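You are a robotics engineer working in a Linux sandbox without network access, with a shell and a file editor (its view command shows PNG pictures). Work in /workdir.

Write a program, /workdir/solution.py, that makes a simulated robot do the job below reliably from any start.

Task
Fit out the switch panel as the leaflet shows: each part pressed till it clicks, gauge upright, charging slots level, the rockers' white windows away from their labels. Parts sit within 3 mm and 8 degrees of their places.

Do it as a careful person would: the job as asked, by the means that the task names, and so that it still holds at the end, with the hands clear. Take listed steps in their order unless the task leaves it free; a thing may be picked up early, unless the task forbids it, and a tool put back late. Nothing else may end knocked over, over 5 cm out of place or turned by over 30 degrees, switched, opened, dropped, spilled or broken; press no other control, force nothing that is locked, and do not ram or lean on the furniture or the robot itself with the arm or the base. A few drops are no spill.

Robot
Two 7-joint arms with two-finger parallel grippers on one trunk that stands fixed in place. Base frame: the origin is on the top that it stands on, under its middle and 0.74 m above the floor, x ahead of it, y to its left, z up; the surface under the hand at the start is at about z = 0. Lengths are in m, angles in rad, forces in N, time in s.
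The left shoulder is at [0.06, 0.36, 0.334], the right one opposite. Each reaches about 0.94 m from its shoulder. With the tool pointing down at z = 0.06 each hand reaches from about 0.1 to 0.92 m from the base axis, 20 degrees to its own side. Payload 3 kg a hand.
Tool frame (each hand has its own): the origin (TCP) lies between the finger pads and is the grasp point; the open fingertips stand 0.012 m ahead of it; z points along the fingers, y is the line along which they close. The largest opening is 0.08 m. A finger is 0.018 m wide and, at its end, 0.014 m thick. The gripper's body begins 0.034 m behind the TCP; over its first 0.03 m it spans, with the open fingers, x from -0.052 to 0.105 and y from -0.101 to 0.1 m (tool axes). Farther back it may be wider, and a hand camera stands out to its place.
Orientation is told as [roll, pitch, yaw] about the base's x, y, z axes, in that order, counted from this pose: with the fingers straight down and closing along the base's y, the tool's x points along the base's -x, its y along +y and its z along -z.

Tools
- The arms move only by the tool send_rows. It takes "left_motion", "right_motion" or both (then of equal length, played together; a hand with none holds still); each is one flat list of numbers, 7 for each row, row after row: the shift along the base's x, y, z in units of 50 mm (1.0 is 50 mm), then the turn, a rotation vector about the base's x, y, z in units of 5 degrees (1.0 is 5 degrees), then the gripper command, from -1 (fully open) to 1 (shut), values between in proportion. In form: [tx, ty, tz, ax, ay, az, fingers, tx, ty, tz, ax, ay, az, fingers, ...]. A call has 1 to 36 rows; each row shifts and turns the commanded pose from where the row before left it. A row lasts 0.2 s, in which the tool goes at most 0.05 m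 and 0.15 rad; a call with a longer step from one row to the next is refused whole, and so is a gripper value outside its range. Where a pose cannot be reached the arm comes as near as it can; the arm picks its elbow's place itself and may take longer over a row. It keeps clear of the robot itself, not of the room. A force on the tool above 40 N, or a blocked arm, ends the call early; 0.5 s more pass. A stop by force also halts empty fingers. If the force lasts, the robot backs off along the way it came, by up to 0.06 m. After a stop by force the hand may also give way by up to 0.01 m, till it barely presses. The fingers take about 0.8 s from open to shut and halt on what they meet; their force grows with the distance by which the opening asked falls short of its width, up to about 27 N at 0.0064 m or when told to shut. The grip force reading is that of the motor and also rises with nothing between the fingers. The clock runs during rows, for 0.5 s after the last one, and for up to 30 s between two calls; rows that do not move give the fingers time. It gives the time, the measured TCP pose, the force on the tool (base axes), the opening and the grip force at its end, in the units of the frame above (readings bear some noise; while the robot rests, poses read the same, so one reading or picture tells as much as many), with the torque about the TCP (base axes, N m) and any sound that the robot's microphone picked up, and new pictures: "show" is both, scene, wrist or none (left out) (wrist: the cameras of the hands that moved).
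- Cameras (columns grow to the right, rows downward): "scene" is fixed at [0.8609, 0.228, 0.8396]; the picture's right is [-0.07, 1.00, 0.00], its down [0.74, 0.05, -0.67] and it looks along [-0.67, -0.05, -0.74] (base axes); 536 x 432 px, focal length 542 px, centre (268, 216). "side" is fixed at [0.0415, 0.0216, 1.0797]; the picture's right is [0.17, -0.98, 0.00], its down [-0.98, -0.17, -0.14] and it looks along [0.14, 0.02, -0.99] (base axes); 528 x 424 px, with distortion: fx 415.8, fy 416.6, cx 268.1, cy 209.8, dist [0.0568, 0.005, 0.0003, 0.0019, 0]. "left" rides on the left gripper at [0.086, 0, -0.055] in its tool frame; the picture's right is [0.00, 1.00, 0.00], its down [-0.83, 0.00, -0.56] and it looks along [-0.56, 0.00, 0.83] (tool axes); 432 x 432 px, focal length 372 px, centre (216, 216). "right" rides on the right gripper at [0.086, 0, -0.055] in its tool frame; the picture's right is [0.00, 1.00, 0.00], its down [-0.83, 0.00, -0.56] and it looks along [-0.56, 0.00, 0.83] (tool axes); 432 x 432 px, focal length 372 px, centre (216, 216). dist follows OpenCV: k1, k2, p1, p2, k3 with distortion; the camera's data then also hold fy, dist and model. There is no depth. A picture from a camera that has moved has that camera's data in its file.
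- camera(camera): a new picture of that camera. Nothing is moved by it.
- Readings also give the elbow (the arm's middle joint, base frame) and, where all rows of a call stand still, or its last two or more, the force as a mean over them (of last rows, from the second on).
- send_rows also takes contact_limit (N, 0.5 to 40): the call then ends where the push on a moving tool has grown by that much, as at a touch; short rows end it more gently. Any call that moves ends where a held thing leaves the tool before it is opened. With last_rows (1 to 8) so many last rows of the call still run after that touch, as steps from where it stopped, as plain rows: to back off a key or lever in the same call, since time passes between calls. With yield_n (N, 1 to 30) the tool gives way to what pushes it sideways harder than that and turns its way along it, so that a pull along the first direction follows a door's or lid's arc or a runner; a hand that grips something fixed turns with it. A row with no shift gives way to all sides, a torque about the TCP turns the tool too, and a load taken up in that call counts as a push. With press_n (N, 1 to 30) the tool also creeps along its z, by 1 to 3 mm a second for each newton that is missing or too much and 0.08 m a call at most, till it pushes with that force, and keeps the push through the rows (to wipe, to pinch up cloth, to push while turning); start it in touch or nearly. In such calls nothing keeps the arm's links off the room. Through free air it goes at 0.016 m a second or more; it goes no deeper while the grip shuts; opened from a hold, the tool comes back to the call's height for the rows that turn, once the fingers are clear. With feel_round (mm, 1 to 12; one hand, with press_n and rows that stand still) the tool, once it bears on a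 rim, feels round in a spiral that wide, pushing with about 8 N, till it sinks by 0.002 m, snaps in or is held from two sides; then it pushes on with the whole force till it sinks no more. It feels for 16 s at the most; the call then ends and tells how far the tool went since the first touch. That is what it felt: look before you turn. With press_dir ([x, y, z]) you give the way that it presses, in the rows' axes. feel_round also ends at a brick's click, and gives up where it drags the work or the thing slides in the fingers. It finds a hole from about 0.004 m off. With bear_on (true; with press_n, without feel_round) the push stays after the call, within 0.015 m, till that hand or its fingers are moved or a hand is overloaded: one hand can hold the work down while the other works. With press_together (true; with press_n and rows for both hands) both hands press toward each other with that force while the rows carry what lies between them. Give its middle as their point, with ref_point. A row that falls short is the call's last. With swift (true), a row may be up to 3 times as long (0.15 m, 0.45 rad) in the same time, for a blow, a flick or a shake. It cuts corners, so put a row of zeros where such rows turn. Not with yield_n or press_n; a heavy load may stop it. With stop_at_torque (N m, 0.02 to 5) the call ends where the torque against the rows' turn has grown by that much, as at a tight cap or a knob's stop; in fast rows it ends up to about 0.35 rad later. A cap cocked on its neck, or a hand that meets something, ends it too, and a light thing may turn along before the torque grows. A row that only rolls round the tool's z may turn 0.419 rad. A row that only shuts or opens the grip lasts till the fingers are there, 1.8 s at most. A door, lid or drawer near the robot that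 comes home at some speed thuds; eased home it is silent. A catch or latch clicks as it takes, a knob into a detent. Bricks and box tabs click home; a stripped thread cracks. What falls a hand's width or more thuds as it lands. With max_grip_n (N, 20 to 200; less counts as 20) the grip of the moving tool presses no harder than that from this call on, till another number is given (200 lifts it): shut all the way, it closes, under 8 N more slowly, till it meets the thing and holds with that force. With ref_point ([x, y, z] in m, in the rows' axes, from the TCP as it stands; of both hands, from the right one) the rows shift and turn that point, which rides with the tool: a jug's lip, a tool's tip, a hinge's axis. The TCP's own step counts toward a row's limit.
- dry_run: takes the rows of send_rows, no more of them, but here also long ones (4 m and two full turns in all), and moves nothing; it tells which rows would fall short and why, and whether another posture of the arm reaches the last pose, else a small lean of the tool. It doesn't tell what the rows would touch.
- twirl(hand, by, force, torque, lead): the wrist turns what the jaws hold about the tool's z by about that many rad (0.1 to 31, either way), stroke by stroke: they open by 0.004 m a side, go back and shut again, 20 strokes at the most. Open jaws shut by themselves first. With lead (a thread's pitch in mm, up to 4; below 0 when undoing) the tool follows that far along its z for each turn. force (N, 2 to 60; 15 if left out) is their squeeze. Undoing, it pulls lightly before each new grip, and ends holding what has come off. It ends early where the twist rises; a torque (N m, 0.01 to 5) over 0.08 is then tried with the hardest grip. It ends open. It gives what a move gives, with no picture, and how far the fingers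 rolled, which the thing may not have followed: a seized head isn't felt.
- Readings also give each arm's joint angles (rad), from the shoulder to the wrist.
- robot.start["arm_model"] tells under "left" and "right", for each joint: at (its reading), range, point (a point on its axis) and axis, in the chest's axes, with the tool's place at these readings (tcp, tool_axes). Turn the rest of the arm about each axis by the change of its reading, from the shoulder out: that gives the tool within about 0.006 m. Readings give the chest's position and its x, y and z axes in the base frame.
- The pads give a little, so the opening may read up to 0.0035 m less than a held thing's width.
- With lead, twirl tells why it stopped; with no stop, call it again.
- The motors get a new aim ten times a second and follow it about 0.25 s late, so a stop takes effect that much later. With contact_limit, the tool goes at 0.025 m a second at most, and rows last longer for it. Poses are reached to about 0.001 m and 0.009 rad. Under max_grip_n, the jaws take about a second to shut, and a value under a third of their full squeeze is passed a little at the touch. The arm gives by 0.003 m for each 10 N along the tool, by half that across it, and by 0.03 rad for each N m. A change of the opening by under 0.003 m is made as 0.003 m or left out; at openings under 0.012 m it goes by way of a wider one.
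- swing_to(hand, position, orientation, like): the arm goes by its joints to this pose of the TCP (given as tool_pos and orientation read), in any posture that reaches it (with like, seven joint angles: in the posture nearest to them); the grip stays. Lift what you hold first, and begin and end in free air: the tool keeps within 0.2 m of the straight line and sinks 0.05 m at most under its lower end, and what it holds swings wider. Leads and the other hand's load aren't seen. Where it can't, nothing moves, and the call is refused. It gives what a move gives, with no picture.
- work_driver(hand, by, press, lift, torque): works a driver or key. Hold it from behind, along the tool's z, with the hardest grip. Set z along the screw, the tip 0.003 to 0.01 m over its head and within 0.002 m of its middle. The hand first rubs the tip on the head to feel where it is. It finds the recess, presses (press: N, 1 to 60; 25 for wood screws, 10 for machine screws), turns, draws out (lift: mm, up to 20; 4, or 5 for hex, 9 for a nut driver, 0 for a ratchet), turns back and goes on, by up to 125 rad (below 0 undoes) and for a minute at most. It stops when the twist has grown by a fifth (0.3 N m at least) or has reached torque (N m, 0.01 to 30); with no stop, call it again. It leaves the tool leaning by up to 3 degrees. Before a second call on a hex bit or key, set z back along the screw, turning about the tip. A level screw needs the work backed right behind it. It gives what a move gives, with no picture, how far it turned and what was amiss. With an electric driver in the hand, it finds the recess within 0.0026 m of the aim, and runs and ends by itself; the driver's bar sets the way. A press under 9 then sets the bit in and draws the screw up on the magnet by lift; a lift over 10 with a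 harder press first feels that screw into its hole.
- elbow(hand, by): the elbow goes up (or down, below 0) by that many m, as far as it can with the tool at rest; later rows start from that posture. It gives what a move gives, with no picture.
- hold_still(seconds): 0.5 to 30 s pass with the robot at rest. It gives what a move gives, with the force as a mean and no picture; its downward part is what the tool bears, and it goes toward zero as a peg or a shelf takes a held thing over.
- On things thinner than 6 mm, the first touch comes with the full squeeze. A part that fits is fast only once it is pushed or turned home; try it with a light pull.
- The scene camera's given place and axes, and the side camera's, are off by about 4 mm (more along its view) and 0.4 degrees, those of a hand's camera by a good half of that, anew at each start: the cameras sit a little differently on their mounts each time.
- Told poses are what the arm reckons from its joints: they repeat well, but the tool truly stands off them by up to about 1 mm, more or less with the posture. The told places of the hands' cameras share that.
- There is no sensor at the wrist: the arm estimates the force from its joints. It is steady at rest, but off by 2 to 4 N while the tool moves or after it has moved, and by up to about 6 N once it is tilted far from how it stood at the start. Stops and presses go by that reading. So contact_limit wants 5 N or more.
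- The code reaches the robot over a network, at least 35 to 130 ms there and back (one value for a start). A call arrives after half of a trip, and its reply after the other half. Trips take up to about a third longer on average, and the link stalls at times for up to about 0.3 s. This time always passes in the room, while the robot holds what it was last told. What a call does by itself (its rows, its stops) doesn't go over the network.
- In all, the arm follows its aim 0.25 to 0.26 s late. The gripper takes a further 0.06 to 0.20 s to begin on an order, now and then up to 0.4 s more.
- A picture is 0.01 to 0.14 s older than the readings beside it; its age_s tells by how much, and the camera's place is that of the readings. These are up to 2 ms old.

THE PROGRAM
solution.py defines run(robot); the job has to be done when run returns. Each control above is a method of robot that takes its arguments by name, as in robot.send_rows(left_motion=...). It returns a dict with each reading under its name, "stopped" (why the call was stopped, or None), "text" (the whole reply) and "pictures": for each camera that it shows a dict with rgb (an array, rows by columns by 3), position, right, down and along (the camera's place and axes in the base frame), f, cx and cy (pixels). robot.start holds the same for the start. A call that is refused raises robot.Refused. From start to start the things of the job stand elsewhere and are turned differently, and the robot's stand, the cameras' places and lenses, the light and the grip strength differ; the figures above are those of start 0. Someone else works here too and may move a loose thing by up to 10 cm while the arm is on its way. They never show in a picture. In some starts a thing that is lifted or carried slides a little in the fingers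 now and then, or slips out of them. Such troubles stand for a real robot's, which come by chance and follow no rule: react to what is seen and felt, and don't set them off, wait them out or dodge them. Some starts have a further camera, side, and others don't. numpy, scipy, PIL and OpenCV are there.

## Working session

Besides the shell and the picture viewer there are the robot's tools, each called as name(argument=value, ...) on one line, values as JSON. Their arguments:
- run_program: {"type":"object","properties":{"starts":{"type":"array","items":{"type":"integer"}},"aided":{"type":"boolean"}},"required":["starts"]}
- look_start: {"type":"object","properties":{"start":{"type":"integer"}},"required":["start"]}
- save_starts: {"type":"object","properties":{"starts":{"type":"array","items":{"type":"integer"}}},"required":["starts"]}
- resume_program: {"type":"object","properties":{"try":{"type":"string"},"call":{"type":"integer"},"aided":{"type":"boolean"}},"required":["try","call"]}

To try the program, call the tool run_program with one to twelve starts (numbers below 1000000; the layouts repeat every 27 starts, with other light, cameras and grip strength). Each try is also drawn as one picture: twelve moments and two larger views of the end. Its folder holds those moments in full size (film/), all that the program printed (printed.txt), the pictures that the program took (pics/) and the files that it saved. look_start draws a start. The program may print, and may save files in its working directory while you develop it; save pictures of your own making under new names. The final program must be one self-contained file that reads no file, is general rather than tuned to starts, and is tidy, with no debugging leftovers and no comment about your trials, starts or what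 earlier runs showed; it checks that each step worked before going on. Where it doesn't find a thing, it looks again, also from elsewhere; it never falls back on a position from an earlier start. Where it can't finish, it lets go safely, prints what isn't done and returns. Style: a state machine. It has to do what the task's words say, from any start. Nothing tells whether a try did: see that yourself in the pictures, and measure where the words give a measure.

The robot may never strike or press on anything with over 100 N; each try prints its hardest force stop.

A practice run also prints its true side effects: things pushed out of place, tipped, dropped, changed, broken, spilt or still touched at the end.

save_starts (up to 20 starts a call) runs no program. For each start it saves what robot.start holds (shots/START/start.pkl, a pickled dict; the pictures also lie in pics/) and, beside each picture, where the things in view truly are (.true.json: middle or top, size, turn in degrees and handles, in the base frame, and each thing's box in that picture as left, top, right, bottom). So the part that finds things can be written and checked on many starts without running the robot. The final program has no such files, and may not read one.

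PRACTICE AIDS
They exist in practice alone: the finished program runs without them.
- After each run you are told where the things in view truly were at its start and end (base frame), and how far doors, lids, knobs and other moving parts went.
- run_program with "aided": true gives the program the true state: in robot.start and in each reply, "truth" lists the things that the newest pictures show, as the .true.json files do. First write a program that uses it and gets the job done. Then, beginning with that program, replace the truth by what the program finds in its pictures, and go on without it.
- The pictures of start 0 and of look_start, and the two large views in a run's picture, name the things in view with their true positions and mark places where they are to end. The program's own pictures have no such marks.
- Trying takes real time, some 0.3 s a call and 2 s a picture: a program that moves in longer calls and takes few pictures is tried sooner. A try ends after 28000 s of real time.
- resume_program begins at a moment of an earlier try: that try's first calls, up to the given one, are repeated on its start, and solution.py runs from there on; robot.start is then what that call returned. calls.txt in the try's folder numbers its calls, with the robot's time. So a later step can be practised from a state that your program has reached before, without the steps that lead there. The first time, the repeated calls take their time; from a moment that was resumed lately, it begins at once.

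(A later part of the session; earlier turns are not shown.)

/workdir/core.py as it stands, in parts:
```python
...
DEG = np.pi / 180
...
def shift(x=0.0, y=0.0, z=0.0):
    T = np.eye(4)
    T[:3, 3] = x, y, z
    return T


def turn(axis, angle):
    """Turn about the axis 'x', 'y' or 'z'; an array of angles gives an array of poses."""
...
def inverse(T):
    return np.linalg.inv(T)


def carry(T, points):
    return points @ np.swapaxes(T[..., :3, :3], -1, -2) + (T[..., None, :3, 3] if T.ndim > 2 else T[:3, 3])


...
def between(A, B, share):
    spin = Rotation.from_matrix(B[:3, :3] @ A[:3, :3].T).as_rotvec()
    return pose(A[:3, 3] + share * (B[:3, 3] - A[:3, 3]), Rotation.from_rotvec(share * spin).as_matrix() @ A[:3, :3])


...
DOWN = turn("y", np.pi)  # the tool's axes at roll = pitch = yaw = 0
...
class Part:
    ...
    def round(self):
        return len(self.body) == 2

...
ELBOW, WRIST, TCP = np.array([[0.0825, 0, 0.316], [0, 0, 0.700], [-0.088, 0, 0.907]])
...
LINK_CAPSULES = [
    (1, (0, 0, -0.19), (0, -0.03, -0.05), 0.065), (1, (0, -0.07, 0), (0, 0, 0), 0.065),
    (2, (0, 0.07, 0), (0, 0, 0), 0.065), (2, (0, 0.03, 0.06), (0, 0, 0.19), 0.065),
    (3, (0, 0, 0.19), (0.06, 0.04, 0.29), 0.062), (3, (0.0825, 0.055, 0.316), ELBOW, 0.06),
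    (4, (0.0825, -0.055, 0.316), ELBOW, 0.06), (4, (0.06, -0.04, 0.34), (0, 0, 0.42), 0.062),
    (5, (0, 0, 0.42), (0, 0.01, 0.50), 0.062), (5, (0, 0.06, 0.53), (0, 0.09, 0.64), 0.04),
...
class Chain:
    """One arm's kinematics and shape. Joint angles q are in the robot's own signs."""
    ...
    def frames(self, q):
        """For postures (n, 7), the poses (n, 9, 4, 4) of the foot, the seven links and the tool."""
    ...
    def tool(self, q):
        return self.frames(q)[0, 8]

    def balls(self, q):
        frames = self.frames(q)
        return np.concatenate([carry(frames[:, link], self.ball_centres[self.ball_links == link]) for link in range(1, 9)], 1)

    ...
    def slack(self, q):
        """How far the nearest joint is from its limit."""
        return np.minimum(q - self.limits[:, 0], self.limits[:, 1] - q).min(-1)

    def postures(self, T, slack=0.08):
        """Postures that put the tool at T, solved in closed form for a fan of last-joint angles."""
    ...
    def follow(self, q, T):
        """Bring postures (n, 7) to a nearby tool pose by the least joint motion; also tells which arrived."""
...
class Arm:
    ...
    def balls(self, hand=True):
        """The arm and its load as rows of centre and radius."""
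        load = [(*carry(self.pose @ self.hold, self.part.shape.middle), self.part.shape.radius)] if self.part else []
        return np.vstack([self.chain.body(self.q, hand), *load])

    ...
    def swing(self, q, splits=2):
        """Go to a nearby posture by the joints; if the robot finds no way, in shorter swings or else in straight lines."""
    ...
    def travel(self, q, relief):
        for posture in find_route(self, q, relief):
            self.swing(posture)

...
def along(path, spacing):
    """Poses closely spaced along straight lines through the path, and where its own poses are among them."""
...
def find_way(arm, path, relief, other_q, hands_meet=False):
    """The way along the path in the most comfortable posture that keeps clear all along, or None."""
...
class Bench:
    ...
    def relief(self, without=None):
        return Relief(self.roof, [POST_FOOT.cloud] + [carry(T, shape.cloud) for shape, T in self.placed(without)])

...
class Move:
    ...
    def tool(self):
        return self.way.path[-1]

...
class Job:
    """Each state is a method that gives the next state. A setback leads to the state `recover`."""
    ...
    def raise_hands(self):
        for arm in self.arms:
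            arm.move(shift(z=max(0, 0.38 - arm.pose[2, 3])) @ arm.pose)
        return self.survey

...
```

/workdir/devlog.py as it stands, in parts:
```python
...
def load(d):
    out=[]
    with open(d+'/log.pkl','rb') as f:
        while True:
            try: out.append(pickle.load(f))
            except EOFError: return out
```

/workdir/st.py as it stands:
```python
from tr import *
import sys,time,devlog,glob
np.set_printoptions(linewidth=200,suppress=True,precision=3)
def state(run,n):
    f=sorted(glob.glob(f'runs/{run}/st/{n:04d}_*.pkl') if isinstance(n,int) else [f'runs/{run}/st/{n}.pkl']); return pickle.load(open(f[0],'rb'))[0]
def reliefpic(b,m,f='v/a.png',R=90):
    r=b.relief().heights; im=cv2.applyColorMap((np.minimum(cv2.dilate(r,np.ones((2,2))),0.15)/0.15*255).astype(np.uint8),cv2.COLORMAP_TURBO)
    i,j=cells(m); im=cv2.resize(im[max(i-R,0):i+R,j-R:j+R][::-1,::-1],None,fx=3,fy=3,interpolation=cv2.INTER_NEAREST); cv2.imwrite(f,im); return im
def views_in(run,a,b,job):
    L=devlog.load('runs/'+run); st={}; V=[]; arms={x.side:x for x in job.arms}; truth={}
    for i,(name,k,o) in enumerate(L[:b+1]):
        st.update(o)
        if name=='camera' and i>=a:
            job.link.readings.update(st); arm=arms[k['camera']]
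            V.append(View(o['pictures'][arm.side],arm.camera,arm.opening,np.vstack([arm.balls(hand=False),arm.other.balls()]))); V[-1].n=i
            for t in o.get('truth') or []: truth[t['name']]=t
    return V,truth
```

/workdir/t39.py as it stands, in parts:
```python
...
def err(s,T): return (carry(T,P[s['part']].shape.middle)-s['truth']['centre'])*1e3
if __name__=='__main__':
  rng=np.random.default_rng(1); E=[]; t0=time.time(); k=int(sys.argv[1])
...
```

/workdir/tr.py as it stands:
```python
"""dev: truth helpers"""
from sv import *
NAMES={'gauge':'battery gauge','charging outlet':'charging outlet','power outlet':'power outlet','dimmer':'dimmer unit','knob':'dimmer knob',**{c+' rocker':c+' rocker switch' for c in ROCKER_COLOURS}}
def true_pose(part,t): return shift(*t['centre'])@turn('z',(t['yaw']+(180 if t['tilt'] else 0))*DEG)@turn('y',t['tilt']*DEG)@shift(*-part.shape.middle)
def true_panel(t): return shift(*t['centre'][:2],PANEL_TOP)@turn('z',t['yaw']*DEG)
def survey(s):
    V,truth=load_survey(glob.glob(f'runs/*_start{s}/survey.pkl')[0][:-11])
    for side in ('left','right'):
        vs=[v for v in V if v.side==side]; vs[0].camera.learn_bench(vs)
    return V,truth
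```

```bash
cd /workdir && cat calls.py; awk '/dimmer/{f=1} f' runs/019_start35/trace.txt | cut -c1-190 | head -70
```

```text
import sys,devlog,numpy as np
L=devlog.load('runs/'+sys.argv[1]); a,b=(int(sys.argv[2]),int(sys.argv[3])) if len(sys.argv)>3 else (0,0)
for i,(name,k,o) in enumerate(L):
    if (a<=i<=b and i) or (not b and (o.get('stopped') or 'refused' in o)):
        h=k.get('hand') or k.get('camera') or ('left' if 'left_motion' in k else 'right')
        if 'refused' in o: print(i,name,h,np.round(k.get('position',[0]),3),o['refused']); continue
        m=np.array(k.get(h+'_motion',[0]*7)).reshape(-1,7)
        if h+'_tool_pos' not in o: print(i,name,h,o['text'][:200] if name=='dry_run' else ''); continue
        print(i,name[:5],h[0],(m[:,:3].sum(0)*50).round(1),k.get('contact_limit',''),f"t{o['clock']:.1f}",np.round(np.array(o[h+'_tool_pos'])*1e3,1),'F',o[h+'_contact_force'],'w',o[h+'_width'],o[h+'_finger_force'],o.get('heard') or '',(o.get('stopped') or '')[:70])
182 t=321/570 approach [dimmer] right rough 11.4
189 t=333/579 inspect [dimmer]
      fit dimmer m 0.76 moved [-0.2 -1.6 -0.2] [0.  0.1 0.4] truth-err [-1.5 -1.   0.2] tilt 76/76 yaw 100/-81.0
190 t=333/580 pick [dimmer] right rough 11.4
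195 t=342/587 decide [dimmer]
195 t=342/587 lay_down [dimmer]
208 t=360/606 choose [dimmer]
208 t=360/611 approach [dimmer] left body 12.0
217 t=383/625 inspect [dimmer]
      fit dimmer m 0.91 moved [ 1.2  1.2 -0.4] [-0.   0.  -0.5] truth-err [0.6 1.  0. ] tilt 77/76 yaw 32/-147.0
218 t=383/627 pick [dimmer] left body 12.0
223 t=392/634 decide [dimmer]
223 t=392/634 hold_out [dimmer] right head 2.4
234 t=412/656 hand_over [dimmer]
      fit dimmer m 0.49 moved [ 3.4 -1.2  2.5] [-1.5 -2.1 -1.4] truth-err [-0.6  3.8  6.6] tilt 45/77 yaw -88/91.0
      fit dimmer m 0.47 moved [ 0.  -0.2  0.1] [-0.3 -0.6 -0.2] truth-err [-0.7  3.7  6.6] tilt 45/77 yaw -88/91.0
245 t=428/674 decide [dimmer]
245 t=428/674 carry_to_seat [dimmer] right head 0.0
253 t=443/690 sight [dimmer]
      fit dimmer m 0.38 moved [-0.9 -0.4  3. ] [0.5 5.9 0. ] truth-err [ 6.5 -0.3 -0.5] tilt 6/32 yaw -177/3.0
   !! the dimmer cannot be made out in the right hand
254 t=443/690 recover [dimmer]
255 t=444/692 decide [dimmer]
255 t=444/692 carry_to_seat [dimmer] right head 0.0
261 t=454/703 sight [dimmer]
      fit dimmer m 0.38 moved [8.7 0.2 4.3] [  0.1 -16.2   0.1] truth-err [-3.7 -0.  -2. ] tilt 16/32 yaw 2/-178.0
   !! the dimmer cannot be made out in the right hand
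262 t=454/704 recover [dimmer]
263 t=456/706 decide [dimmer]
263 t=456/706 carry_to_seat [dimmer] right head 4.0
269 t=466/717 sight [dimmer]
      fit dimmer m 0.45 moved [14.2 -0.8  4.7] [ -0.2 -23.7  -0.3] truth-err [-0.4 -0.9  0.6] tilt 24/35 yaw -177/3.0
   !! the dimmer cannot be made out in the right hand
270 t=466/718 recover [dimmer]
271 t=468/719 decide [dimmer]
271 t=468/719 lay_down [dimmer]
282 t=482/734 choose [dimmer]
282 t=482/735 approach [dimmer] left body 19.2
290 t=500/748 inspect [dimmer]
      fit dimmer m 0.93 moved [-1.4  0.4 -0.6] [-0.   0.2 -0.6] truth-err [-1.4  0.5 -0.2] tilt 76/76 yaw -151/30.0
291 t=500/749 pick [dimmer] left body 19.2
   !! the left arm did not arrive: stopped in row 2 (left hand): the force on the tool changed by as much as was asked; the commanded pose now lies on the row's line, as far along as the too
294 t=505/752 recover [dimmer]
295 t=506/753 choose [dimmer]
295 t=506/754 approach [dimmer] left body 23.2
299 t=511/758 inspect [dimmer]
      fit dimmer m 0.91 moved [ 0.6 -1.  -0.4] [ 0.   0.1 -0.4] truth-err [-1.8  0.5 -0.6] tilt 76/76 yaw -152/29.0
300 t=511/759 pick [dimmer] left body 23.2
   !! the left arm did not arrive: stopped in row 2 (left hand): the force on the tool changed by as much as was asked; the commanded pose now lies on the row's line, as far along as the too
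303 t=517/762 recover [dimmer]
304 t=518/764 choose [dimmer]
304 t=518/765 approach [dimmer] left body 27.2
308 t=523/768 inspect [dimmer]
      fit dimmer m 0.90 moved [ 0.3 -1.5 -0.2] [ 0.  -0.  -0.4] truth-err [-2.5 -0.  -0.8] tilt 76/76 yaw -152/29.0
309 t=523/769 pick [dimmer] left body 27.2
   !! the left arm did not arrive: stopped in row 2 (left hand): the force on the tool changed by as much as was asked; the commanded pose now lies on the row's line, as far along as the too
312 t=528/773 recover [dimmer]
313 t=530/774 choose [dimmer]
```

```bash
cd /workdir && free -m; cat /sys/fs/cgroup/memory.max /sys/fs/cgroup/memory.peak /sys/fs/cgroup/memory.events 2>/dev/null; ls -la runs/019_start31 runs/019_start31/st; dmesg 2>/dev/null | tail -5; cat devlog.py; df -h /workdir | tail -1; du -sh runs
```

```text
               total        used        free      shared  buff/cache   available
Mem:            3984         307        3735          13         130        3676
Swap:              0           0           0
runs/019_start31:
total 16188
drwxr-xr-x  6 agent agent     4096 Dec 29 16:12 .
drwxr-xr-x 55 agent agent     4096 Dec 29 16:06 ..
-rw-r--r--  1 agent agent     1198 Jan  1  1970 calls.txt
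drwxr-xr-x  2 agent agent     4096 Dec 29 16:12 film
-rw-r--r--  1 agent agent  1514429 Jan  1  1970 film.png
drwxr-xr-x  2 agent agent     4096 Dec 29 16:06 fit
-rw-r--r--  1 agent agent 15022585 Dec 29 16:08 log.pkl
drwxr-xr-x  2 agent agent     4096 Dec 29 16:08 pics
-rw-r--r--  1 agent agent        0 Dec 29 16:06 printed.txt
-rw-r--r--  1 agent agent      130 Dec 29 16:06 solution.py
drwxr-xr-x  2 agent agent     4096 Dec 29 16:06 st
-rw-r--r--  1 agent agent       51 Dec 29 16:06 trace.txt

runs/019_start31/st:
total 7908
drwxr-xr-x 2 agent agent    4096 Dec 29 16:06 .
drwxr-xr-x 6 agent agent    4096 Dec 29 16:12 ..
-rw-r--r-- 1 agent agent 5286164 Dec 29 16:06 0000_raise_hands.pkl
-rw-r--r-- 1 agent agent 2800079 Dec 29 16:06 0002_survey.pkl
"""development only: records every call and reply"""
import pickle,time
class Rec:
    def __init__(s,robot):
        s._r=robot; s.start=robot.start; s.Refused=robot.Refused; s._f=open('log.pkl','wb'); pickle.dump(('start',None,robot.start),s._f); s._f.flush(); s.n=0; s.tag=None
    def __getattr__(s,name):
        def call(**k):
            s.n+=1
            try: o=getattr(s._r,name)(**k)
            except s.Refused as e:
                pickle.dump((name,k,{'refused':str(e),'tag':s.tag}),s._f); s._f.flush(); raise
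            o['tag']=s.tag
            pickle.dump((name,k,o),s._f); s._f.flush(); return o
        return call
def load(d):
    out=[]
    with open(d+'/log.pkl','rb') as f:
        while True:
            try: out.append(pickle.load(f))
            except EOFError: return out
/dev/vda        252G   11G   71G  14% /
8.8G	runs
```

```bash
cd /workdir && export OPENBLAS_NUM_THREADS=1; python3 calls.py 019_start37 70 83 | cut -c1-260
```

```text
70 send_ l [0. 0. 0.]  t94.6 [213.6 754.2 503.3] F [-1.1, -0.3, 0.7] w 0.065 0.0  
71 swing l [0 0 0]  t97.5 [581.5 513.6 465. ] F [-0.7, 0.0, 1.9] w 0.065 0.1  
72 swing l [0 0 0]  t99.7 [594.4 -15.9 400.3] F [-0.6, 0.7, 0.9] w 0.065 0.0  
73 swing_to left [ 0.282 -0.378  0.16 ] it found no way there; nothing moved
74 swing l [0 0 0]  t101.7 [ 465.8 -241.5  276. ] F [-0.6, 1.3, 1.6] w 0.065 0.0  
75 swing_to left [ 0.282 -0.378  0.16 ] it found no way there; nothing moved
76 swing l [0 0 0]  t103.3 [ 374.2 -321.9  216.8] F [-0.6, 0.9, 2.7] w 0.065 0.1  
77 swing_to left [ 0.282 -0.378  0.16 ] it found no way there; nothing moved
78 send_ l [-92.3 -55.6 -56.7]  t107.2 [ 289.9 -373.4  165.7] F [1.0, 0.4, 0.8] w 0.065 0.0  
79 send_ l [0. 0. 0.]  t110.7 [ 289.8 -373.4  165.5] F [1.0, 0.4, 0.7] w 0.065 0.0  
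80 swing_to left [ 0.259 -0.372  0.129] it found no way there; nothing moved
81 swing_to left [ 0.256 -0.374  0.143] it found no way there; nothing moved
82 swing_to left [ 0.269 -0.375  0.154] it found no way there; nothing moved
83 send_ l [-21.1  -1.5 -12.1]  t112.3 [ 289.8 -373.4  165.5] F [1.0, 0.4, 0.7] w 0.065 0.1  
```

```bash
cd /workdir && export OPENBLAS_NUM_THREADS=1; cat > t49.py <<'EOF'
"""closest pairs at a call: run call"""
from st import *
run=sys.argv[1]; L=devlog.load('runs/'+run)
job=pickle.load(open(sorted(glob.glob(f'runs/{run}/st/*.pkl'))[0],'rb'))[0]
for n in map(int,sys.argv[2:]):
    st={}
    for name,k,o in L[:n+1]: st.update(o)
    job.link.readings.update(st); h=k.get('hand') or ('left' if 'left_motion' in k else 'right')
    arm=next(a for a in job.arms if a.side==h); ch=arm.chain; q=arm.q
    print(n,'q',q,'slack',ch.slack(q).round(2),'other q',arm.other.q); print(L[n][2].get('text','')[:300].replace('\n',' | ') if 'v' in sys.argv[0] else '')
    B=ch.balls(q)[0]; oc=arm.other.chain
    groups={'post':(POST,None),'ownfoot':(ch.foot,None),'otherfoot':(oc.foot,None),'other':(np.column_stack([oc.balls(arm.other.q)[0],oc.ball_radii]),oc.ball_links),'own12':(np.column_stack([B,ch.ball_radii])[ch.ball_links<=2],ch.ball_links[ch.ball_links<=2])}
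    for g,(O,links) in groups.items():
        sel=ch.ball_links>=(5 if g.startswith('own') else 3)
        D=np.linalg.norm(B[sel][:,None]-O[None,:,:3],axis=2)-ch.ball_radii[sel][:,None]-O[None,:,3]
        i,j=np.unravel_index(D.argmin(),D.shape); print('  ',g,f'{D.min()*1e3:.0f}','link',ch.ball_links[sel][i],B[sel][i],'vs',links[j] if links is not None else '',O[j])
EOF
python3 t49.py 019_start37 78 88 93 98; python3 calls.py 019_start37 84 103 | cut -c1-200 | grep -v "^.. swing_to"; python3 - <<'EOF'
import devlog
L=devlog.load('/workdir/runs/019_start37'); print(L[78][2]['text'][:900])
EOF
```

```text
78 q [ 0.604  1.447  1.463  1.056 -1.283  1.48   0.745] slack 0.28 other q [-1.15  -0.452 -0.038  2.101 -0.017  1.449 -0.782]

   post 260 link 3 [0.282 0.115 0.31 ] vs  [-0.028  0.     0.252  0.015]
   ownfoot 339 link 5 [0.345 0.003 0.374] vs  [0.06  0.36  0.33  0.058]
   otherfoot 91 link 8 [ 0.241 -0.417  0.243] vs  [ 0.06  -0.36   0.22   0.058]
   other 64 link 8 [ 0.241 -0.417  0.243] vs 2 [ 0.124 -0.331  0.334  0.065]
   own12 155 link 5 [0.345 0.003 0.374] vs 2 [0.215 0.253 0.358 0.065]
88 q [ 0.604  1.447  1.463  1.056 -1.283  1.48   0.745] slack 0.28 other q [-1.15  -0.452 -0.038  2.101 -0.017  1.449 -0.782]

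   post 260 link 3 [0.282 0.115 0.31 ] vs  [-0.028  0.     0.252  0.015]
   ownfoot 339 link 5 [0.345 0.003 0.374] vs  [0.06  0.36  0.33  0.058]
   otherfoot 91 link 8 [ 0.241 -0.417  0.243] vs  [ 0.06  -0.36   0.22   0.058]
   other 64 link 8 [ 0.241 -0.417  0.243] vs 2 [ 0.124 -0.331  0.334  0.065]
   own12 155 link 5 [0.345 0.003 0.374] vs 2 [0.215 0.253 0.358 0.065]
93 q [ 0.604  1.447  1.463  1.056 -1.283  1.48   0.745] slack 0.28 other q [-1.15  -0.452 -0.038  2.101 -0.017  1.449 -0.782]

   post 260 link 3 [0.282 0.115 0.31 ] vs  [-0.028  0.     0.252  0.015]
   ownfoot 339 link 5 [0.345 0.003 0.374] vs  [0.06  0.36  0.33  0.058]
   otherfoot 91 link 8 [ 0.241 -0.417  0.243] vs  [ 0.06  -0.36   0.22   0.058]
   other 64 link 8 [ 0.241 -0.417  0.243] vs 2 [ 0.124 -0.331  0.334  0.065]
   own12 155 link 5 [0.345 0.003 0.374] vs 2 [0.215 0.253 0.358 0.065]
98 q [ 0.604  1.447  1.463  1.056 -1.283  1.48   0.745] slack 0.28 other q [-1.15  -0.452 -0.038  2.101 -0.017  1.449 -0.782]

   post 260 link 3 [0.282 0.115 0.31 ] vs  [-0.028  0.     0.252  0.015]
   ownfoot 339 link 5 [0.345 0.003 0.374] vs  [0.06  0.36  0.33  0.058]
   otherfoot 91 link 8 [ 0.241 -0.417  0.243] vs  [ 0.06  -0.36   0.22   0.058]
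   other 64 link 8 [ 0.241 -0.417  0.243] vs 2 [ 0.124 -0.331  0.334  0.065]
   own12 155 link 5 [0.345 0.003 0.374] vs 2 [0.215 0.253 0.358 0.065]
84 send_ l [0. 0. 0.]  t115.7 [ 289.8 -373.4  165.5] F [1.0, 0.5, 0.6] w 0.065 0.1  
88 send_ l [-16.7  -0.5  -7.6]  t117.3 [ 289.8 -373.4  165.5] F [1.0, 0.6, 0.8] w 0.065 0.0  
89 send_ l [0. 0. 0.]  t122.2 [ 289.8 -373.4  165.5] F [1.0, 0.6, 0.7] w 0.065 0.0  
93 send_ l [-21.   -1.5 -11.9]  t123.9 [ 289.8 -373.4  165.5] F [1.0, 0.6, 0.7] w 0.065 0.1  
94 send_ l [0. 0. 0.]  t132.0 [ 289.8 -373.4  165.5] F [1.0, 0.5, 0.7] w 0.065 0.2  
98 send_ l [-16.7  -0.5  -7.6]  t133.7 [ 289.8 -373.4  165.5] F [0.9, 0.5, 0.7] w 0.065 0.0  
99 send_ l [0. 0. 0.]  t138.4 [ 289.8 -373.4  165.5] F [1.0, 0.5, 0.8] w 0.065 0.0  
100 swing_to left [ 0.259 -0.372  0.129] it found no way there; nothing moved
101 swing_to left [ 0.256 -0.374  0.143] it found no way there; nothing moved
102 swing_to left [ 0.269 -0.375  0.154] it found no way there; nothing moved
103 send_ l [-21.   -1.5 -11.9]  t139.9 [ 289.8 -373.4  165.5] F [1.0, 0.5, 0.7] w 0.065 0.2  
clock: 107.2
left_tool_pos: [0.2899, -0.3734, 0.1657]
left_orientation: [-0.133, 0.044, -0.9]
left_contact_force: [1.0, 0.4, 0.8]
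left_moment: [-0.02, -0.07, -0.06]
left_width: 0.065
left_finger_force: 0.0
left_joint angles: [0.604, 1.447, 1.463, 1.056, -1.283, 1.48, 0.745]
left_elbow: [0.2721, 0.1139, 0.364]
left hand out of reach, approached as far as the arm can: row 6 (row 6: the arm would meet the other arm; short by 0.01 m and 0.017 rad)
right_tool_pos: [0.2133, -0.7537, 0.5029]
right_orientation: [-0.03, -0.03, -0.402]
right_contact_force: [-0.2, 1.0, 0.4]
right_moment: [-0.12, -0.08, 0.06]
right_width: 0.0799
right_finger_force: 0.2
right_joint angles: [-1.15, -0.452, -0.038, 2.101, -0.017, 1.449, -0.782]
right_elbow: [0.0311, -0.303, 0.654]
left joints allow a turn about the tool's z of: [4.363, -0.175]
chest position: [0.0002, 0.0001, 0.3341]
chest axes: [[1.0, 0.0, 0.0], [0.0,
```

View /workdir/runs/019_start37/film.png

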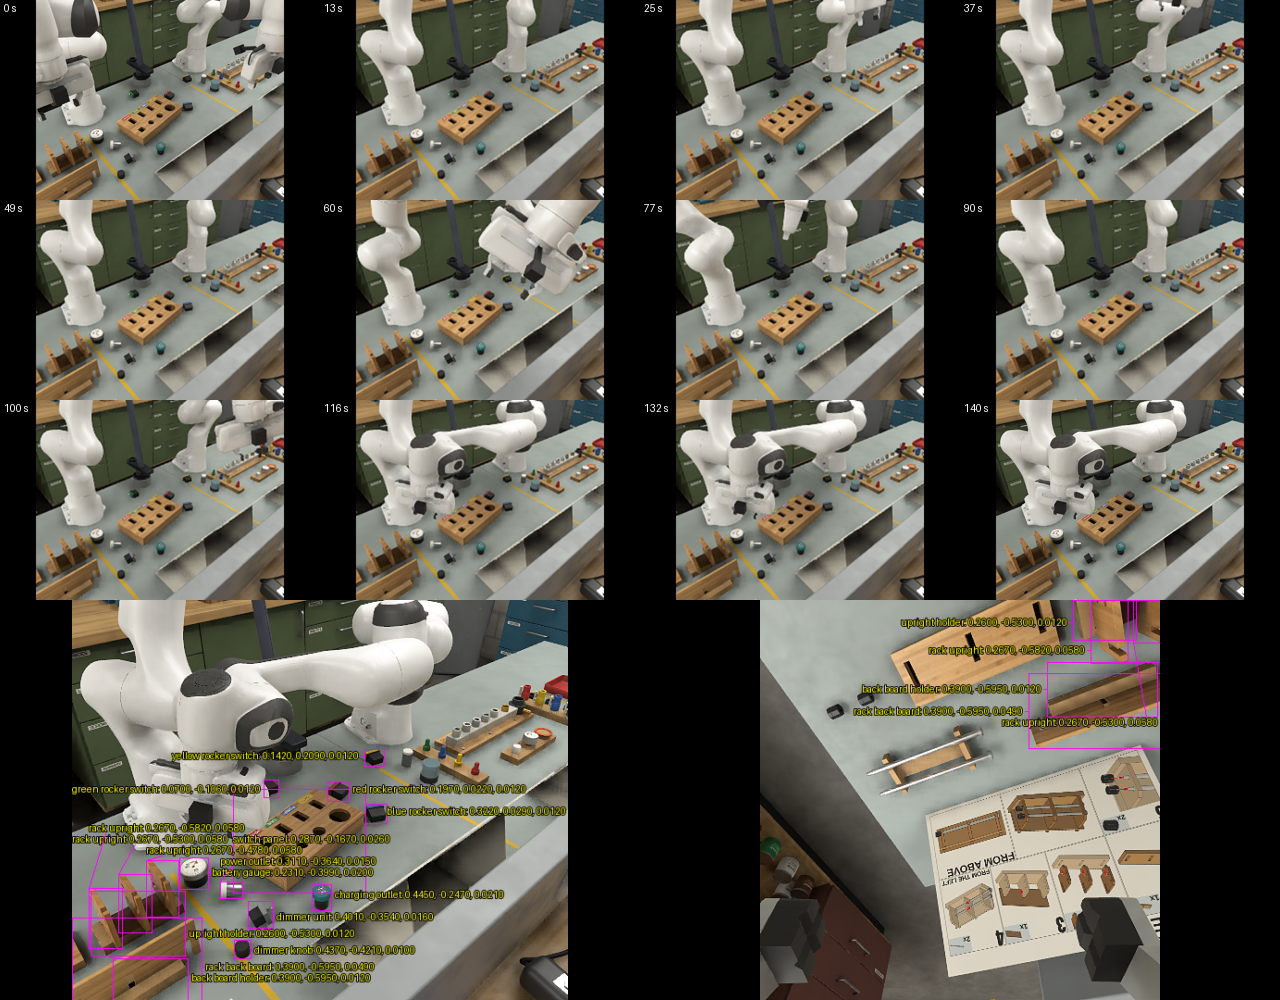

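```bash
cd /workdir && cat > solution.py <<'EOF'
import sys,os,pickle
os.environ['OPENBLAS_NUM_THREADS']='1'
sys.path.insert(0,'/workdir')
from core import *
def run(robot):
    job=Job(robot); job.raise_hands(); job.park(); L,R=job.arms; relief=job.bench.relief(); rng=np.random.default_rng(1); out=[]
    H=shift(0.42,-0.22,0.36)@turn('z',-0.6)@DOWN
    for park in [R.parked,np.array([-2.3,-0.3,0,2.1,0,1.45,-0.8]),np.array([-0.3,-0.6,0,1.0,0,1.45,-0.8])]:
        L.park(relief)
        for q in np.linspace(R.q,park,3)[1:]: R.swing(q)
        way=find_way(L,[H],relief,R.q); L.travel(way.postures[0],relief)
        for i in range(70):
            az=rng.uniform(-25,80)*DEG; z=rng.uniform(0.03,0.33); d=np.array([np.cos(az),np.sin(az),0]); c=np.array([0.06,-0.36,z])
            rot=turn('z',rng.uniform(-2.2,1.0))@turn('y',rng.uniform(-0.4,0.4))@turn('x',rng.uniform(-0.3,0.3))@DOWN
            goals=[shift(*(c+0.36*d))@rot,shift(*(c+0.06*d))@rot]; rows=[]; s=L.aim
            for g in goals:
                rows+=[*((g[:3,3]-s[:3,3])/0.05),*(Rotation.from_matrix(g[:3,:3]@s[:3,:3].T).as_rotvec()/(5*DEG)),-1]; s=g
            r=robot.dry_run(left_motion=[float(v) for v in rows]); out.append((L.q,R.q,L.aim,goals,r['text']))
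    pickle.dump(out,open('probe.pkl','wb')); print(out[0][-1][:600]); print(out[1][-1][:600])
EOF
```

```text
(no output)
```

run_program(starts=[37], aided=true)

```text
start 37: the program ran to its end; ended at 75 s after 241 calls; force stops 0; side effects: none; picture: runs/020_start37/film.png
truly, at the start (base frame, m): switch panel middle [0.287, -0.167, 0.026], turned -80.0 degrees; battery gauge middle [0.231, -0.399, 0.02], turned -92.0 degrees; charging outlet middle [0.445, -0.247, 0.021], turned -105.0 degrees; power outlet middle [0.311, -0.364, 0.015], turned 58.0 degrees; dimmer unit middle [0.401, -0.354, 0.016], turned -102.0 degrees; dimmer knob middle [0.437, -0.421, 0.01], turned -155.0 degrees; yellow rocker switch middle [0.142, 0.209, 0.012], turned -11.0 degrees; blue rocker switch middle [0.322, 0.029, 0.012], turned -26.0 degrees; green rocker switch middle [0.07, -0.106, 0.012], turned 86.0 degrees; red rocker switch middle [0.197, 0.022, 0.012], turned 17.0 degrees; leaflet middle [0.599, -0.115, 0.133], turned -90.0 degrees; rack back board middle [0.39, -0.595, 0.049], turned -90.0 degrees; rack upright middle [0.267, -0.53, 0.058], turned -90.0 degrees; rack upright middle [0.267, -0.582, 0.058], turned -90.0 degrees; rack upright middle [0.267, -0.478, 0.058], turned -90.0 degrees; heat gun cord middle [0.815, 0.154, 0.165]
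truly, at the end (base frame, m): switch panel middle [0.287, -0.167, 0.026], turned -80.0 degrees; battery gauge middle [0.231, -0.399, 0.02], turned -92.0 degrees; charging outlet middle [0.445, -0.247, 0.021], turned -105.0 degrees; power outlet middle [0.311, -0.364, 0.015], turned 58.0 degrees; dimmer unit middle [0.401, -0.354, 0.016], turned -102.0 degrees; dimmer knob middle [0.437, -0.421, 0.01], turned -155.0 degrees; yellow rocker switch middle [0.142, 0.209, 0.012], turned -11.0 degrees; blue rocker switch middle [0.322, 0.029, 0.012], turned -26.0 degrees; green rocker switch middle [0.07, -0.106, 0.012], turned 86.0 degrees; red rocker switch middle [0.197, 0.022, 0.012], turned 17.0 degrees; leaflet middle [0.599, -0.115, 0.133], turned -90.0 degrees; rack upright middle [0.267, -0.478, 0.058], turned -90.0 degrees
truly, parts that move: heat gun switch turns from -24 (shut) to 24 (open) degrees: -24 at the start, -24 to -24 on the way, -24 at the end; multimeter dial turns from 0 (shut) to 120 (open) degrees: -0 at the start, -0 to -0 on the way, -0 at the end; label printer cover turns from 0 (shut) to 110 (open) degrees: -0 at the start, -0 to -0 on the way, -0 at the end
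left hand would fall short: row 2 (row 2: the arm would meet the other arm; short by 0.183 m and 0.0 rad; no clear posture reaches the last pose from here)
left hand would fall short: row 2 (row 2: the arm would meet the other arm; short by 0.169 m and 0.0 rad; no clear posture reaches the last pose from here)
```

```bash
cd /workdir && export OPENBLAS_NUM_THREADS=1; cat > t50.py <<'EOF'
from st import *
import re
job=pickle.load(open('runs/019_start37/st/0002_survey.pkl','rb'))[0]; L,R=job.arms; ch,oc=L.chain,R.chain
D=pickle.load(open('runs/020_start37/probe.pkl','rb')); S=[]
from collections import Counter; print(Counter(re.sub(r'[\d.]+ (m|rad)','',d[-1])[:110] for d in D).most_common(6))
for k,(q,qo,aim,goals,text) in enumerate(D):
    m=re.search(r'short: row 2 \(row 2: the arm would meet the other arm; short by ([\d.]+) m and ([\d.]+)',text)
    if not m: continue
    T=between(goals[1],goals[0],float(m[1])/0.3)
    for P in along([aim,goals[0],T],0.03)[0]: q,ok=ch.follow(q,P)
    if ok[0]: S.append((k//70,q[0],qo,T))
pickle.dump(S,open('v/probe.pkl','wb'))
if __name__=='__main__':
  for g,q,qo,T in S[::4]:
    B=ch.balls(q)[0]; O=np.vstack([oc.foot,np.column_stack([oc.balls(qo)[0],oc.ball_radii])]); links=np.r_[np.zeros(len(oc.foot),int),oc.ball_links]
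    sel=ch.ball_links>=3; Dm=np.linalg.norm(B[sel][:,None]-O[None,:,:3],axis=2)-ch.ball_radii[sel][:,None]-O[None,:,3]
    i,j=np.unravel_index(Dm.argmin(),Dm.shape); print(g,f'{Dm.min()*1e3:.0f}','link',ch.ball_links[sel][i],'vs',links[j],(O[j,:3]-[0.06,-0.36,0]),'z',T[2,3].round(2),'ball',ch.ball_centres[sel][i])
EOF
python3 t50.py
```

```text
[('left hand would fall short: row 2 (row 2: the arm would meet the other arm; short by  and ; no clear posture r', 115), ('left hand would fall short: row 1, 2 (row 1: the arm is stretched; short by  and ; no clear posture reaches th', 57), ("left hand would fall short: row 2 (row 2: the arm would meet the robot's body; short by  and ; no clear postur", 37), ('left hand would fall short: row 2 (row 2: joint 2, 7 at its end (1 is at the shoulder); short by  and ; no cle', 1)]
0 12 link 8 vs 2 [0.064 0.029 0.334] z 0.32 ball [ 0.    -0.075 -0.068]
0 13 link 7 vs 2 [0.064 0.029 0.334] z 0.19 ball [-0.088  0.     0.79 ]
0 23 link 6 vs 2 [0.064 0.029 0.334] z 0.1 ball [-0.088  0.     0.685]
0 30 link 8 vs 2 [0.064 0.029 0.334] z 0.2 ball [ 0.     0.075 -0.068]
0 6 link 8 vs 0 [0.   0.   0.22] z 0.14 ball [ 0.    -0.075 -0.068]
0 12 link 6 vs 2 [0.064 0.029 0.334] z 0.15 ball [-0.088  0.     0.718]
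0 71 link 5 vs 2 [0.064 0.029 0.334] z 0.12 ball [0.  0.  0.7]
0 22 link 8 vs 2 [0.064 0.029 0.334] z 0.32 ball [ 0.    -0.075 -0.068]
0 -2 link 6 vs 2 [-0.017  0.063  0.466] z 0.25 ball [-0.088  0.     0.685]
1 4 link 8 vs 1 [-0.008  0.006  0.191] z 0.14 ball [ 0.087  0.    -0.058]
1 5 link 8 vs 2 [ 0.056 -0.042  0.334] z 0.27 ball [ 0.    -0.075 -0.068]
1 1 link 8 vs 2 [ 0.035 -0.004  0.391] z 0.29 ball [ 0.    -0.075 -0.068]
1 4 link 8 vs 2 [0.035 0.013 0.433] z 0.32 ball [ 0.087  0.    -0.058]
1 35 link 6 vs 2 [ 0.056 -0.042  0.334] z 0.13 ball [-0.088  0.     0.685]
1 7 link 6 vs 2 [0.035 0.013 0.433] z 0.21 ball [-0.088  0.     0.685]
1 14 link 8 vs 2 [ 0.056 -0.042  0.334] z 0.29 ball [ 0.    -0.075 -0.068]
1 3 link 8 vs 2 [ 0.056 -0.042  0.334] z 0.24 ball [ 0.    -0.075 -0.068]
1 -5 link 8 vs 2 [0.035 0.013 0.433] z 0.33 ball [ 0.    -0.075 -0.068]
1 0 link 8 vs 2 [ 0.056 -0.042  0.334] z 0.25 ball [ 0.    -0.075 -0.068]
1 7 link 8 vs 2 [ 0.056 -0.042  0.334] z 0.26 ball [ 0.087  0.    -0.058]
2 31 link 5 vs 2 [0.02  0.067 0.334] z 0.08 ball [0.  0.  0.7]
2 3 link 8 vs 2 [0.02  0.067 0.334] z 0.29 ball [ 0.    -0.075 -0.068]
2 7 link 8 vs 2 [0.02  0.067 0.334] z 0.26 ball [ 0.087  0.    -0.058]
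2 36 link 8 vs 1 [0.    0.    0.144] z 0.1 ball [ 0.    -0.075 -0.068]
2 7 link 6 vs 2 [0.02  0.067 0.334] z 0.13 ball [-0.088  0.     0.7  ]
2 -2 link 8 vs 2 [0.01  0.034 0.334] z 0.32 ball [ 0.087  0.    -0.058]
2 79 link 5 vs 2 [0.02  0.067 0.334] z 0.17 ball [0.  0.  0.7]
2 1 link 8 vs 2 [0.02  0.067 0.334] z 0.32 ball [ 0.087  0.    -0.058]
2 48 link 8 vs 0 [0.   0.   0.22] z 0.18 ball [ 0.087  0.    -0.058]
```

```bash
cd /workdir && export OPENBLAS_NUM_THREADS=1; cat > t51.py <<'EOF'
from st import *
job=pickle.load(open('runs/019_start37/st/0002_survey.pkl','rb'))[0]; L,R=job.arms
ch,oc=[Chain(job.link.readings['arm_model'][s],shift(0,0,0.334)) for s in('left','right')]
S=pickle.load(open('v/probe.pkl','rb')); q=np.array([0.604,1.447,1.463,1.056,-1.283,1.48,0.745]); S.append((9,q,np.array([-1.15,-0.452,-0.038,2.101,-0.017,1.449,-0.782]),ch.tool(q)))
G=[]
for g,q,qo,T in S:
    B=ch.balls(q)[0]; O=np.vstack([oc.foot,np.column_stack([oc.balls(qo)[0],oc.ball_radii])]); links=np.r_[np.zeros(len(oc.foot),int),oc.ball_links]
    sel=ch.ball_links>=3; Dm=np.linalg.norm(B[sel][:,None]-O[None,:,:3],axis=2)-ch.ball_radii[sel][:,None]-O[None,:,3]
    i,j=np.unravel_index(Dm.argmin(),Dm.shape); G.append(Dm.min())
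    h=ch.ball_links[sel]==8; ih,jh=np.unravel_index(Dm[h].argmin(),Dm[h].shape)
    if Dm.min()>0.027: print(g,f'{Dm.min()*1e3:.0f}','link',ch.ball_links[sel][i],'vs',links[j],'| hand',f'{Dm[h].min()*1e3:.0f}',links[jh],carry(inverse(T),O[jh,:3]),'z',T[2,3].round(2),(O[jh,:3]-[0.06,-0.36,0]))
print(np.percentile(G,[0,5,25,50,75,90,95,100]).round(3))
EOF
python3 t51.py
```

```text
0 30 link 8 vs 2 | hand 30 2 [ 0.121  0.137 -0.085] z 0.2 [0.064 0.029 0.334]
0 71 link 5 vs 2 | hand 119 2 [-0.019 -0.213 -0.246] z 0.12 [0.064 0.029 0.334]
0 51 link 5 vs 2 | hand 58 2 [ 0.162  0.066 -0.174] z 0.2 [0.064 0.029 0.334]
1 35 link 6 vs 2 | hand 37 1 [ 0.216 -0.027 -0.051] z 0.13 [0.    0.    0.144]
1 36 link 6 vs 2 | hand 48 2 [ 0.215  0.004 -0.121] z 0.28 [ 0.028 -0.021  0.334]
2 31 link 5 vs 2 | hand 52 1 [-0.117 -0.155 -0.14 ] z 0.08 [0.    0.    0.144]
2 84 link 8 vs 2 | hand 84 2 [ 0.142  0.172 -0.152] z 0.3 [0.02  0.067 0.334]
2 64 link 6 vs 2 | hand 76 1 [ 0.221  0.106 -0.072] z 0.11 [0.    0.    0.144]
2 36 link 8 vs 1 | hand 36 1 [ 0.069 -0.201 -0.069] z 0.1 [0.    0.    0.144]
2 79 link 5 vs 2 | hand 131 2 [ 0.112  0.216 -0.224] z 0.17 [0.02  0.067 0.334]
2 59 link 5 vs 2 | hand 77 1 [ 0.166  0.152 -0.039] z 0.09 [0.    0.    0.144]
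2 48 link 8 vs 0 | hand 48 0 [ 0.185  0.082 -0.01 ] z 0.18 [0.   0.   0.22]
2 80 link 8 vs 1 | hand 80 1 [ 0.23   0.093 -0.019] z 0.13 [0.    0.    0.144]
9 64 link 8 vs 2 | hand 64 2 [ 0.143 -0.125 -0.148] z 0.17 [0.064 0.029 0.334]
[-0.015 -0.009  0.     0.007  0.015  0.033  0.06   0.084]
```

```bash
cd /workdir && export OPENBLAS_NUM_THREADS=1; sed -i 's/the arm would meet the other arm; short/the arm would meet the (?:other arm|robot.s body); short/; s/S.append((k\/\/70,/S.append((k\/\/70+10*("body" in text),/' t50.py && python3 t50.py >/dev/null; cat > t52.py <<'EOF'
from st import *
from scipy.optimize import least_squares
job=pickle.load(open('runs/019_start37/st/0002_survey.pkl','rb'))[0]
ch,oc=[Chain(job.link.readings['arm_model'][s],shift(0,0,0.334)) for s in('left','right')]
S=pickle.load(open('v/probe.pkl','rb')); q=np.array([0.604,1.447,1.463,1.056,-1.283,1.48,0.745]); S.append((9,q,np.array([-1.15,-0.452,-0.038,2.101,-0.017,1.449,-0.782]),ch.tool(q)))
P=[]
for g,q,qo,T in S:
    B=ch.balls(q)[0]; O=np.vstack([oc.foot,np.column_stack([oc.balls(qo)[0],oc.ball_radii])])
    sel=ch.ball_links>=3; Dm=np.linalg.norm(B[sel][:,None]-O[None,:,:3],axis=2)-ch.ball_radii[sel][:,None]-O[None,:,3]
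    i,j=np.unravel_index(Dm.argmin(),Dm.shape)
    P.append((g,Dm.min(),carry(inverse(T),O[:,:3]),O[:,3],ch.ball_links[sel][i],O[j,2]))
for g,d,C,r,l,z in P:
    if g>=10 and d>0.02: print(g,round(d*1e3),l,z.round(2),C[(np.linalg.norm(C-[0,0,-0.07],axis=1)-r).argmin()])
def gaps(x):
    E=np.array([[x[0],x[1],x[2]],[x[0],-x[1],x[2]]])
    return np.array([min(d,(np.linalg.norm(C[:,None]-E,axis=2)-r[:,None]).min()-x[3]) for g,d,C,r,l,z in P])
body=np.array([p[0]>=10 for p in P])
for x in [(0,0,0,0),(0.06,0.06,-0.08,0.04),(0.07,0.07,-0.08,0.04),(0.05,0.05,-0.09,0.05),(0.06,0.06,-0.1,0.05)]:
    G=gaps(x)*1e3; print(x,np.percentile(G[~body],[0,5,25,50,75,90,95,100]).round(),np.percentile(G[body],[0,5,25,50,75,90,95,100]).round(),G[-1].round())
EOF
python3 t52.py
```

```text
10 27 8 0.14 [ 0.034 -0.204 -0.056]
10 28 8 0.14 [ 0.144 -0.109 -0.056]
10 31 8 0.14 [-0.026 -0.19   0.033]
10 32 8 0.14 [-0.057 -0.191 -0.015]
10 28 8 0.14 [-0.055 -0.197 -0.051]
10 24 8 0.14 [-0.068 -0.186 -0.084]
10 31 8 0.06 [ 0.088 -0.156  0.028]
10 30 8 0.14 [-0.116 -0.057  0.022]
10 31 8 0.14 [ 0.023 -0.2    0.025]
10 26 8 0.06 [-0.107 -0.145  0.007]
10 29 8 0.14 [ 0.144 -0.109 -0.045]
10 112 8 0.33 [-0.007 -0.274 -0.158]
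11 33 8 0.06 [ 0.158 -0.111 -0.003]
11 26 8 0.14 [-0.002 -0.207 -0.082]
11 23 8 0.14 [ 0.153  0.095 -0.036]
11 25 8 0.14 [ 0.094 -0.171 -0.101]
11 29 8 0.06 [-0.137 -0.079 -0.005]
11 28 8 0.14 [-0.074 -0.187  0.009]
11 22 8 0.14 [ 0.204 -0.005 -0.062]
11 21 8 0.24 [-0.097 -0.128  0.003]
11 28 8 0.14 [0.181 0.058 0.038]
11 26 8 0.19 [-0.039 -0.201 -0.089]
11 33 8 0.14 [ 0.147 -0.113 -0.074]
12 23 8 0.14 [ 0.118 -0.126 -0.045]
12 32 8 0.14 [ 0.177 -0.065  0.046]
12 31 8 0.33 [ 0.161 -0.034 -0.154]
12 34 8 0.06 [ 0.208 -0.015 -0.109]
12 30 8 0.33 [-0.07  -0.183 -0.021]
12 32 8 0.14 [ 0.088 -0.159  0.   ]
12 123 6 0.33 [ 0.238 -0.178 -0.011]
(0, 0, 0, 0) [-15.  -9.   0.   7.  15.  33.  60.  84.] [ -6.   4.  23.  28.  31.  33.  50. 123.] 64.0
(0.06, 0.06, -0.08, 0.04) [-43. -28.  -5.   3.  13.  24.  38.  79.] [-44. -13.  11.  23.  29.  32.  48. 112.] 20.0
(0.07, 0.07, -0.08, 0.04) [-55. -41.  -9.   2.  12.  24.  35.  79.] [-57. -26.  -1.  22.  29.  32.  46. 101.] 9.0
(0.05, 0.05, -0.09, 0.05) [-40. -28.  -5.   3.  13.  24.  39.  79.] [-40. -13.  13.  23.  29.  32.  49. 112.] 18.0
(0.06, 0.06, -0.1, 0.05) [-55. -40. -10.   1.  12.  23.  33.  79.] [-54. -26.   2.  22.  29.  32.  46. 107.] 1.0
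```

```bash
cd /workdir && sed -n 70,78p runs/019_start37/calls.txt; cat > solution.py <<'EOF'
import sys,os,pickle,re
os.environ['OPENBLAS_NUM_THREADS']='1'
sys.path.insert(0,'/workdir')
from core import *
def run(robot):
    def probe(tag,rows):
        t=robot.dry_run(left_motion=[float(v) for v in rows])['text']; m=re.search(r'row \d: (.*?); short by ([\d.]+) m and ([\d.]+)',t)
        print(tag,(m[1][-12:],m[2],m[3]) if m else 'ok')
    for i in range(6):
        for s in (1,-1):
            r=[0]*6+[-0.6]; r[i]=s*(2 if i<3 else 6); probe(f'{i} {s}',r)
    for dz in (-2,-1,1,2):
        probe(f'dz{dz}',[1,0,0,0,0,0,-0.6, 0,0,dz,0,0,0,-0.6, -4,0,0,0,0,0,-0.6])
    for dy in (-1,1,2):
        probe(f'dy{dy}',[1,0,0,0,0,0,-0.6, 0,dy,0,0,0,0,-0.6, -4,0,0,0,0,0,-0.6])
    for a in (-6,-3,3,6,12):
        probe(f'yaw{a}',[1,0,0,0,0,0,-0.6, 0,0,0,0,0,a,-0.6, -4,0,0,0,0,0,-0.6])
EOF
```

```text
70 94.6 s send_rows
71 97.5 s swing_to
72 99.7 s swing_to
73 101.7 s swing_to
74 103.3 s swing_to
75 107.2 s send_rows
76 110.7 s send_rows
77 112.3 s send_rows
78 115.7 s send_rows
```

resume_program(try="019_start37", call=75)

```text
start 37: the program ran to its end; ended at 107 s after 24 calls; force stops 0; side effects: none; picture: runs/021_start37/film.png
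truly, at the start (base frame, m): switch panel middle [0.287, -0.167, 0.026], turned -80.0 degrees; battery gauge middle [0.231, -0.399, 0.02], turned -92.0 degrees; charging outlet middle [0.445, -0.247, 0.021], turned -105.0 degrees; power outlet middle [0.311, -0.364, 0.015], turned 58.0 degrees; dimmer unit middle [0.401, -0.354, 0.016], turned -102.0 degrees; dimmer knob middle [0.437, -0.421, 0.01], turned -155.0 degrees; yellow rocker switch middle [0.142, 0.209, 0.012], turned -11.0 degrees; blue rocker switch middle [0.322, 0.029, 0.012], turned -26.0 degrees; green rocker switch middle [0.07, -0.106, 0.012], turned 86.0 degrees; red rocker switch middle [0.197, 0.022, 0.012], turned 17.0 degrees; leaflet middle [0.599, -0.115, 0.133], turned -90.0 degrees; rack back board middle [0.39, -0.595, 0.049], turned -90.0 degrees; rack upright middle [0.267, -0.53, 0.058], turned -90.0 degrees; rack upright middle [0.267, -0.582, 0.058], turned -90.0 degrees; rack upright middle [0.267, -0.478, 0.058], turned -90.0 degrees; heat gun cord middle [0.815, 0.154, 0.165]
truly, at the end (base frame, m): switch panel middle [0.287, -0.167, 0.026], turned -80.0 degrees; battery gauge middle [0.231, -0.399, 0.02], turned -92.0 degrees; charging outlet middle [0.445, -0.247, 0.021], turned -105.0 degrees; power outlet middle [0.311, -0.364, 0.015], turned 58.0 degrees; dimmer unit middle [0.401, -0.354, 0.016], turned -102.0 degrees; dimmer knob middle [0.437, -0.421, 0.01], turned -155.0 degrees; yellow rocker switch middle [0.142, 0.209, 0.012], turned -11.0 degrees; blue rocker switch middle [0.322, 0.029, 0.012], turned -26.0 degrees; green rocker switch middle [0.07, -0.106, 0.012], turned 86.0 degrees; red rocker switch middle [0.197, 0.022, 0.012], turned 17.0 degrees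; rack upright middle [0.267, -0.478, 0.058], turned -90.0 degrees; rack upright middle [0.267, -0.53, 0.058], turned -90.0 degrees; upright holder middle [0.26, -0.53, 0.012], turned -90.0 degrees; rack upright middle [0.267, -0.582, 0.058], turned -90.0 degrees; rack back board middle [0.39, -0.595, 0.049], turned -90.0 degrees; back board holder middle [0.39, -0.595, 0.012], turned -90.0 degrees
truly, parts that move: heat gun switch turns from -24 (shut) to 24 (open) degrees: -24 at the start, -24 to -24 on the way, -24 at the end; multimeter dial turns from 0 (shut) to 120 (open) degrees: -0 at the start, -0 to -0 on the way, -0 at the end; label printer cover turns from 0 (shut) to 110 (open) degrees: -0 at the start, -0 to -0 on the way, -0 at the end
0 1 ok
0 -1 ('he other arm', '0.1', '0.0')
1 1 ok
1 -1 ('he other arm', '0.1', '0.0')
2 1 ok
2 -1 ('he other arm', '0.1', '0.0')
3 1 ('he other arm', '0.0', '0.506')
3 -1 ok
4 1 ok
4 -1 ('he other arm', '0.0', '0.506')
5 1 ok
5 -1 ('he other arm', '0.0', '0.209')
dz-2 ('he other arm', '0.11', '0.0')
dz-1 ('he other arm', '0.146', '0.0')
dz1 ('he other arm', '0.119', '0.0')
dz2 ('he other arm', '0.125', '0.0')
dy-1 ('is stretched', '0.028', '0.0')
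dy1 ('he other arm', '0.084', '0.0')
dy2 ('he other arm', '0.098', '0.0')
yaw-6 ('he other arm', '0.156', '0.0')
yaw-3 ('he other arm', '0.153', '0.0')
yaw3 ('he other arm', '0.149', '0.0')
yaw6 ('he other arm', '0.146', '0.0')
yaw12 ('he other arm', '0.15', '0.0')
```

```bash
cd /workdir && export OPENBLAS_NUM_THREADS=1; cat > t53.py <<'EOF'
from st import *
import core
job=pickle.load(open('runs/019_start37/st/0002_survey.pkl','rb'))[0]
S=pickle.load(open('v/probe.pkl','rb')); q=np.array([0.604,1.447,1.463,1.056,-1.283,1.48,0.745]); S.append((9,q,np.array([-1.15,-0.452,-0.038,2.101,-0.017,1.449,-0.782]),None))
C0=list(core.LINK_CAPSULES)
for flip in [(),(5,),(3,4),(1,2),(1,2,3,4,5)]:
    core.LINK_CAPSULES[:]=[(l,*(np.array([a,b])*[1,-1 if l in flip else 1,1]),r) for l,a,b,r in C0]
    ch,oc=[Chain(job.link.readings['arm_model'][s],shift(0,0,0.334)) for s in('left','right')]; G=[]
    for g,q,qo,T in S:
        B=ch.balls(q)[0]; O=np.vstack([oc.foot,np.column_stack([oc.balls(qo)[0],oc.ball_radii])])
        sel=ch.ball_links>=3; Dm=np.linalg.norm(B[sel][:,None]-O[None,:,:3],axis=2)-ch.ball_radii[sel][:,None]-O[None,:,3]
        if g<10: G.append(Dm.min()*1e3)
    print(flip,np.percentile(G,[0,5,25,50,75,90,95,100]).round(),round(G[-1]))
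    if not flip: print(ch.signs,carry(ch.frames(q)[0,5],np.array([WRIST,WRIST+[0,0.075,0]])))
EOF
python3 t53.py
```

```text
() [-15.  -9.   0.   7.  15.  33.  60.  84.] 64
[-1.  1. -1.  1. -1.  1. -1.] [[ 0.323 -0.276  0.365]
 [ 0.397 -0.281  0.356]]
(5,) [-28. -16.  -5.   3.  10.  15.  19.  28.] 25
(3, 4) [-15.  -9.   0.   7.  15.  33.  60.  84.] 64
(1, 2) [-29. -17.  -2.   7.  16.  31.  60.  84.] 64
(1, 2, 3, 4, 5) [-29. -21.  -8.   3.   9.  17.  20.  28.] 25
```

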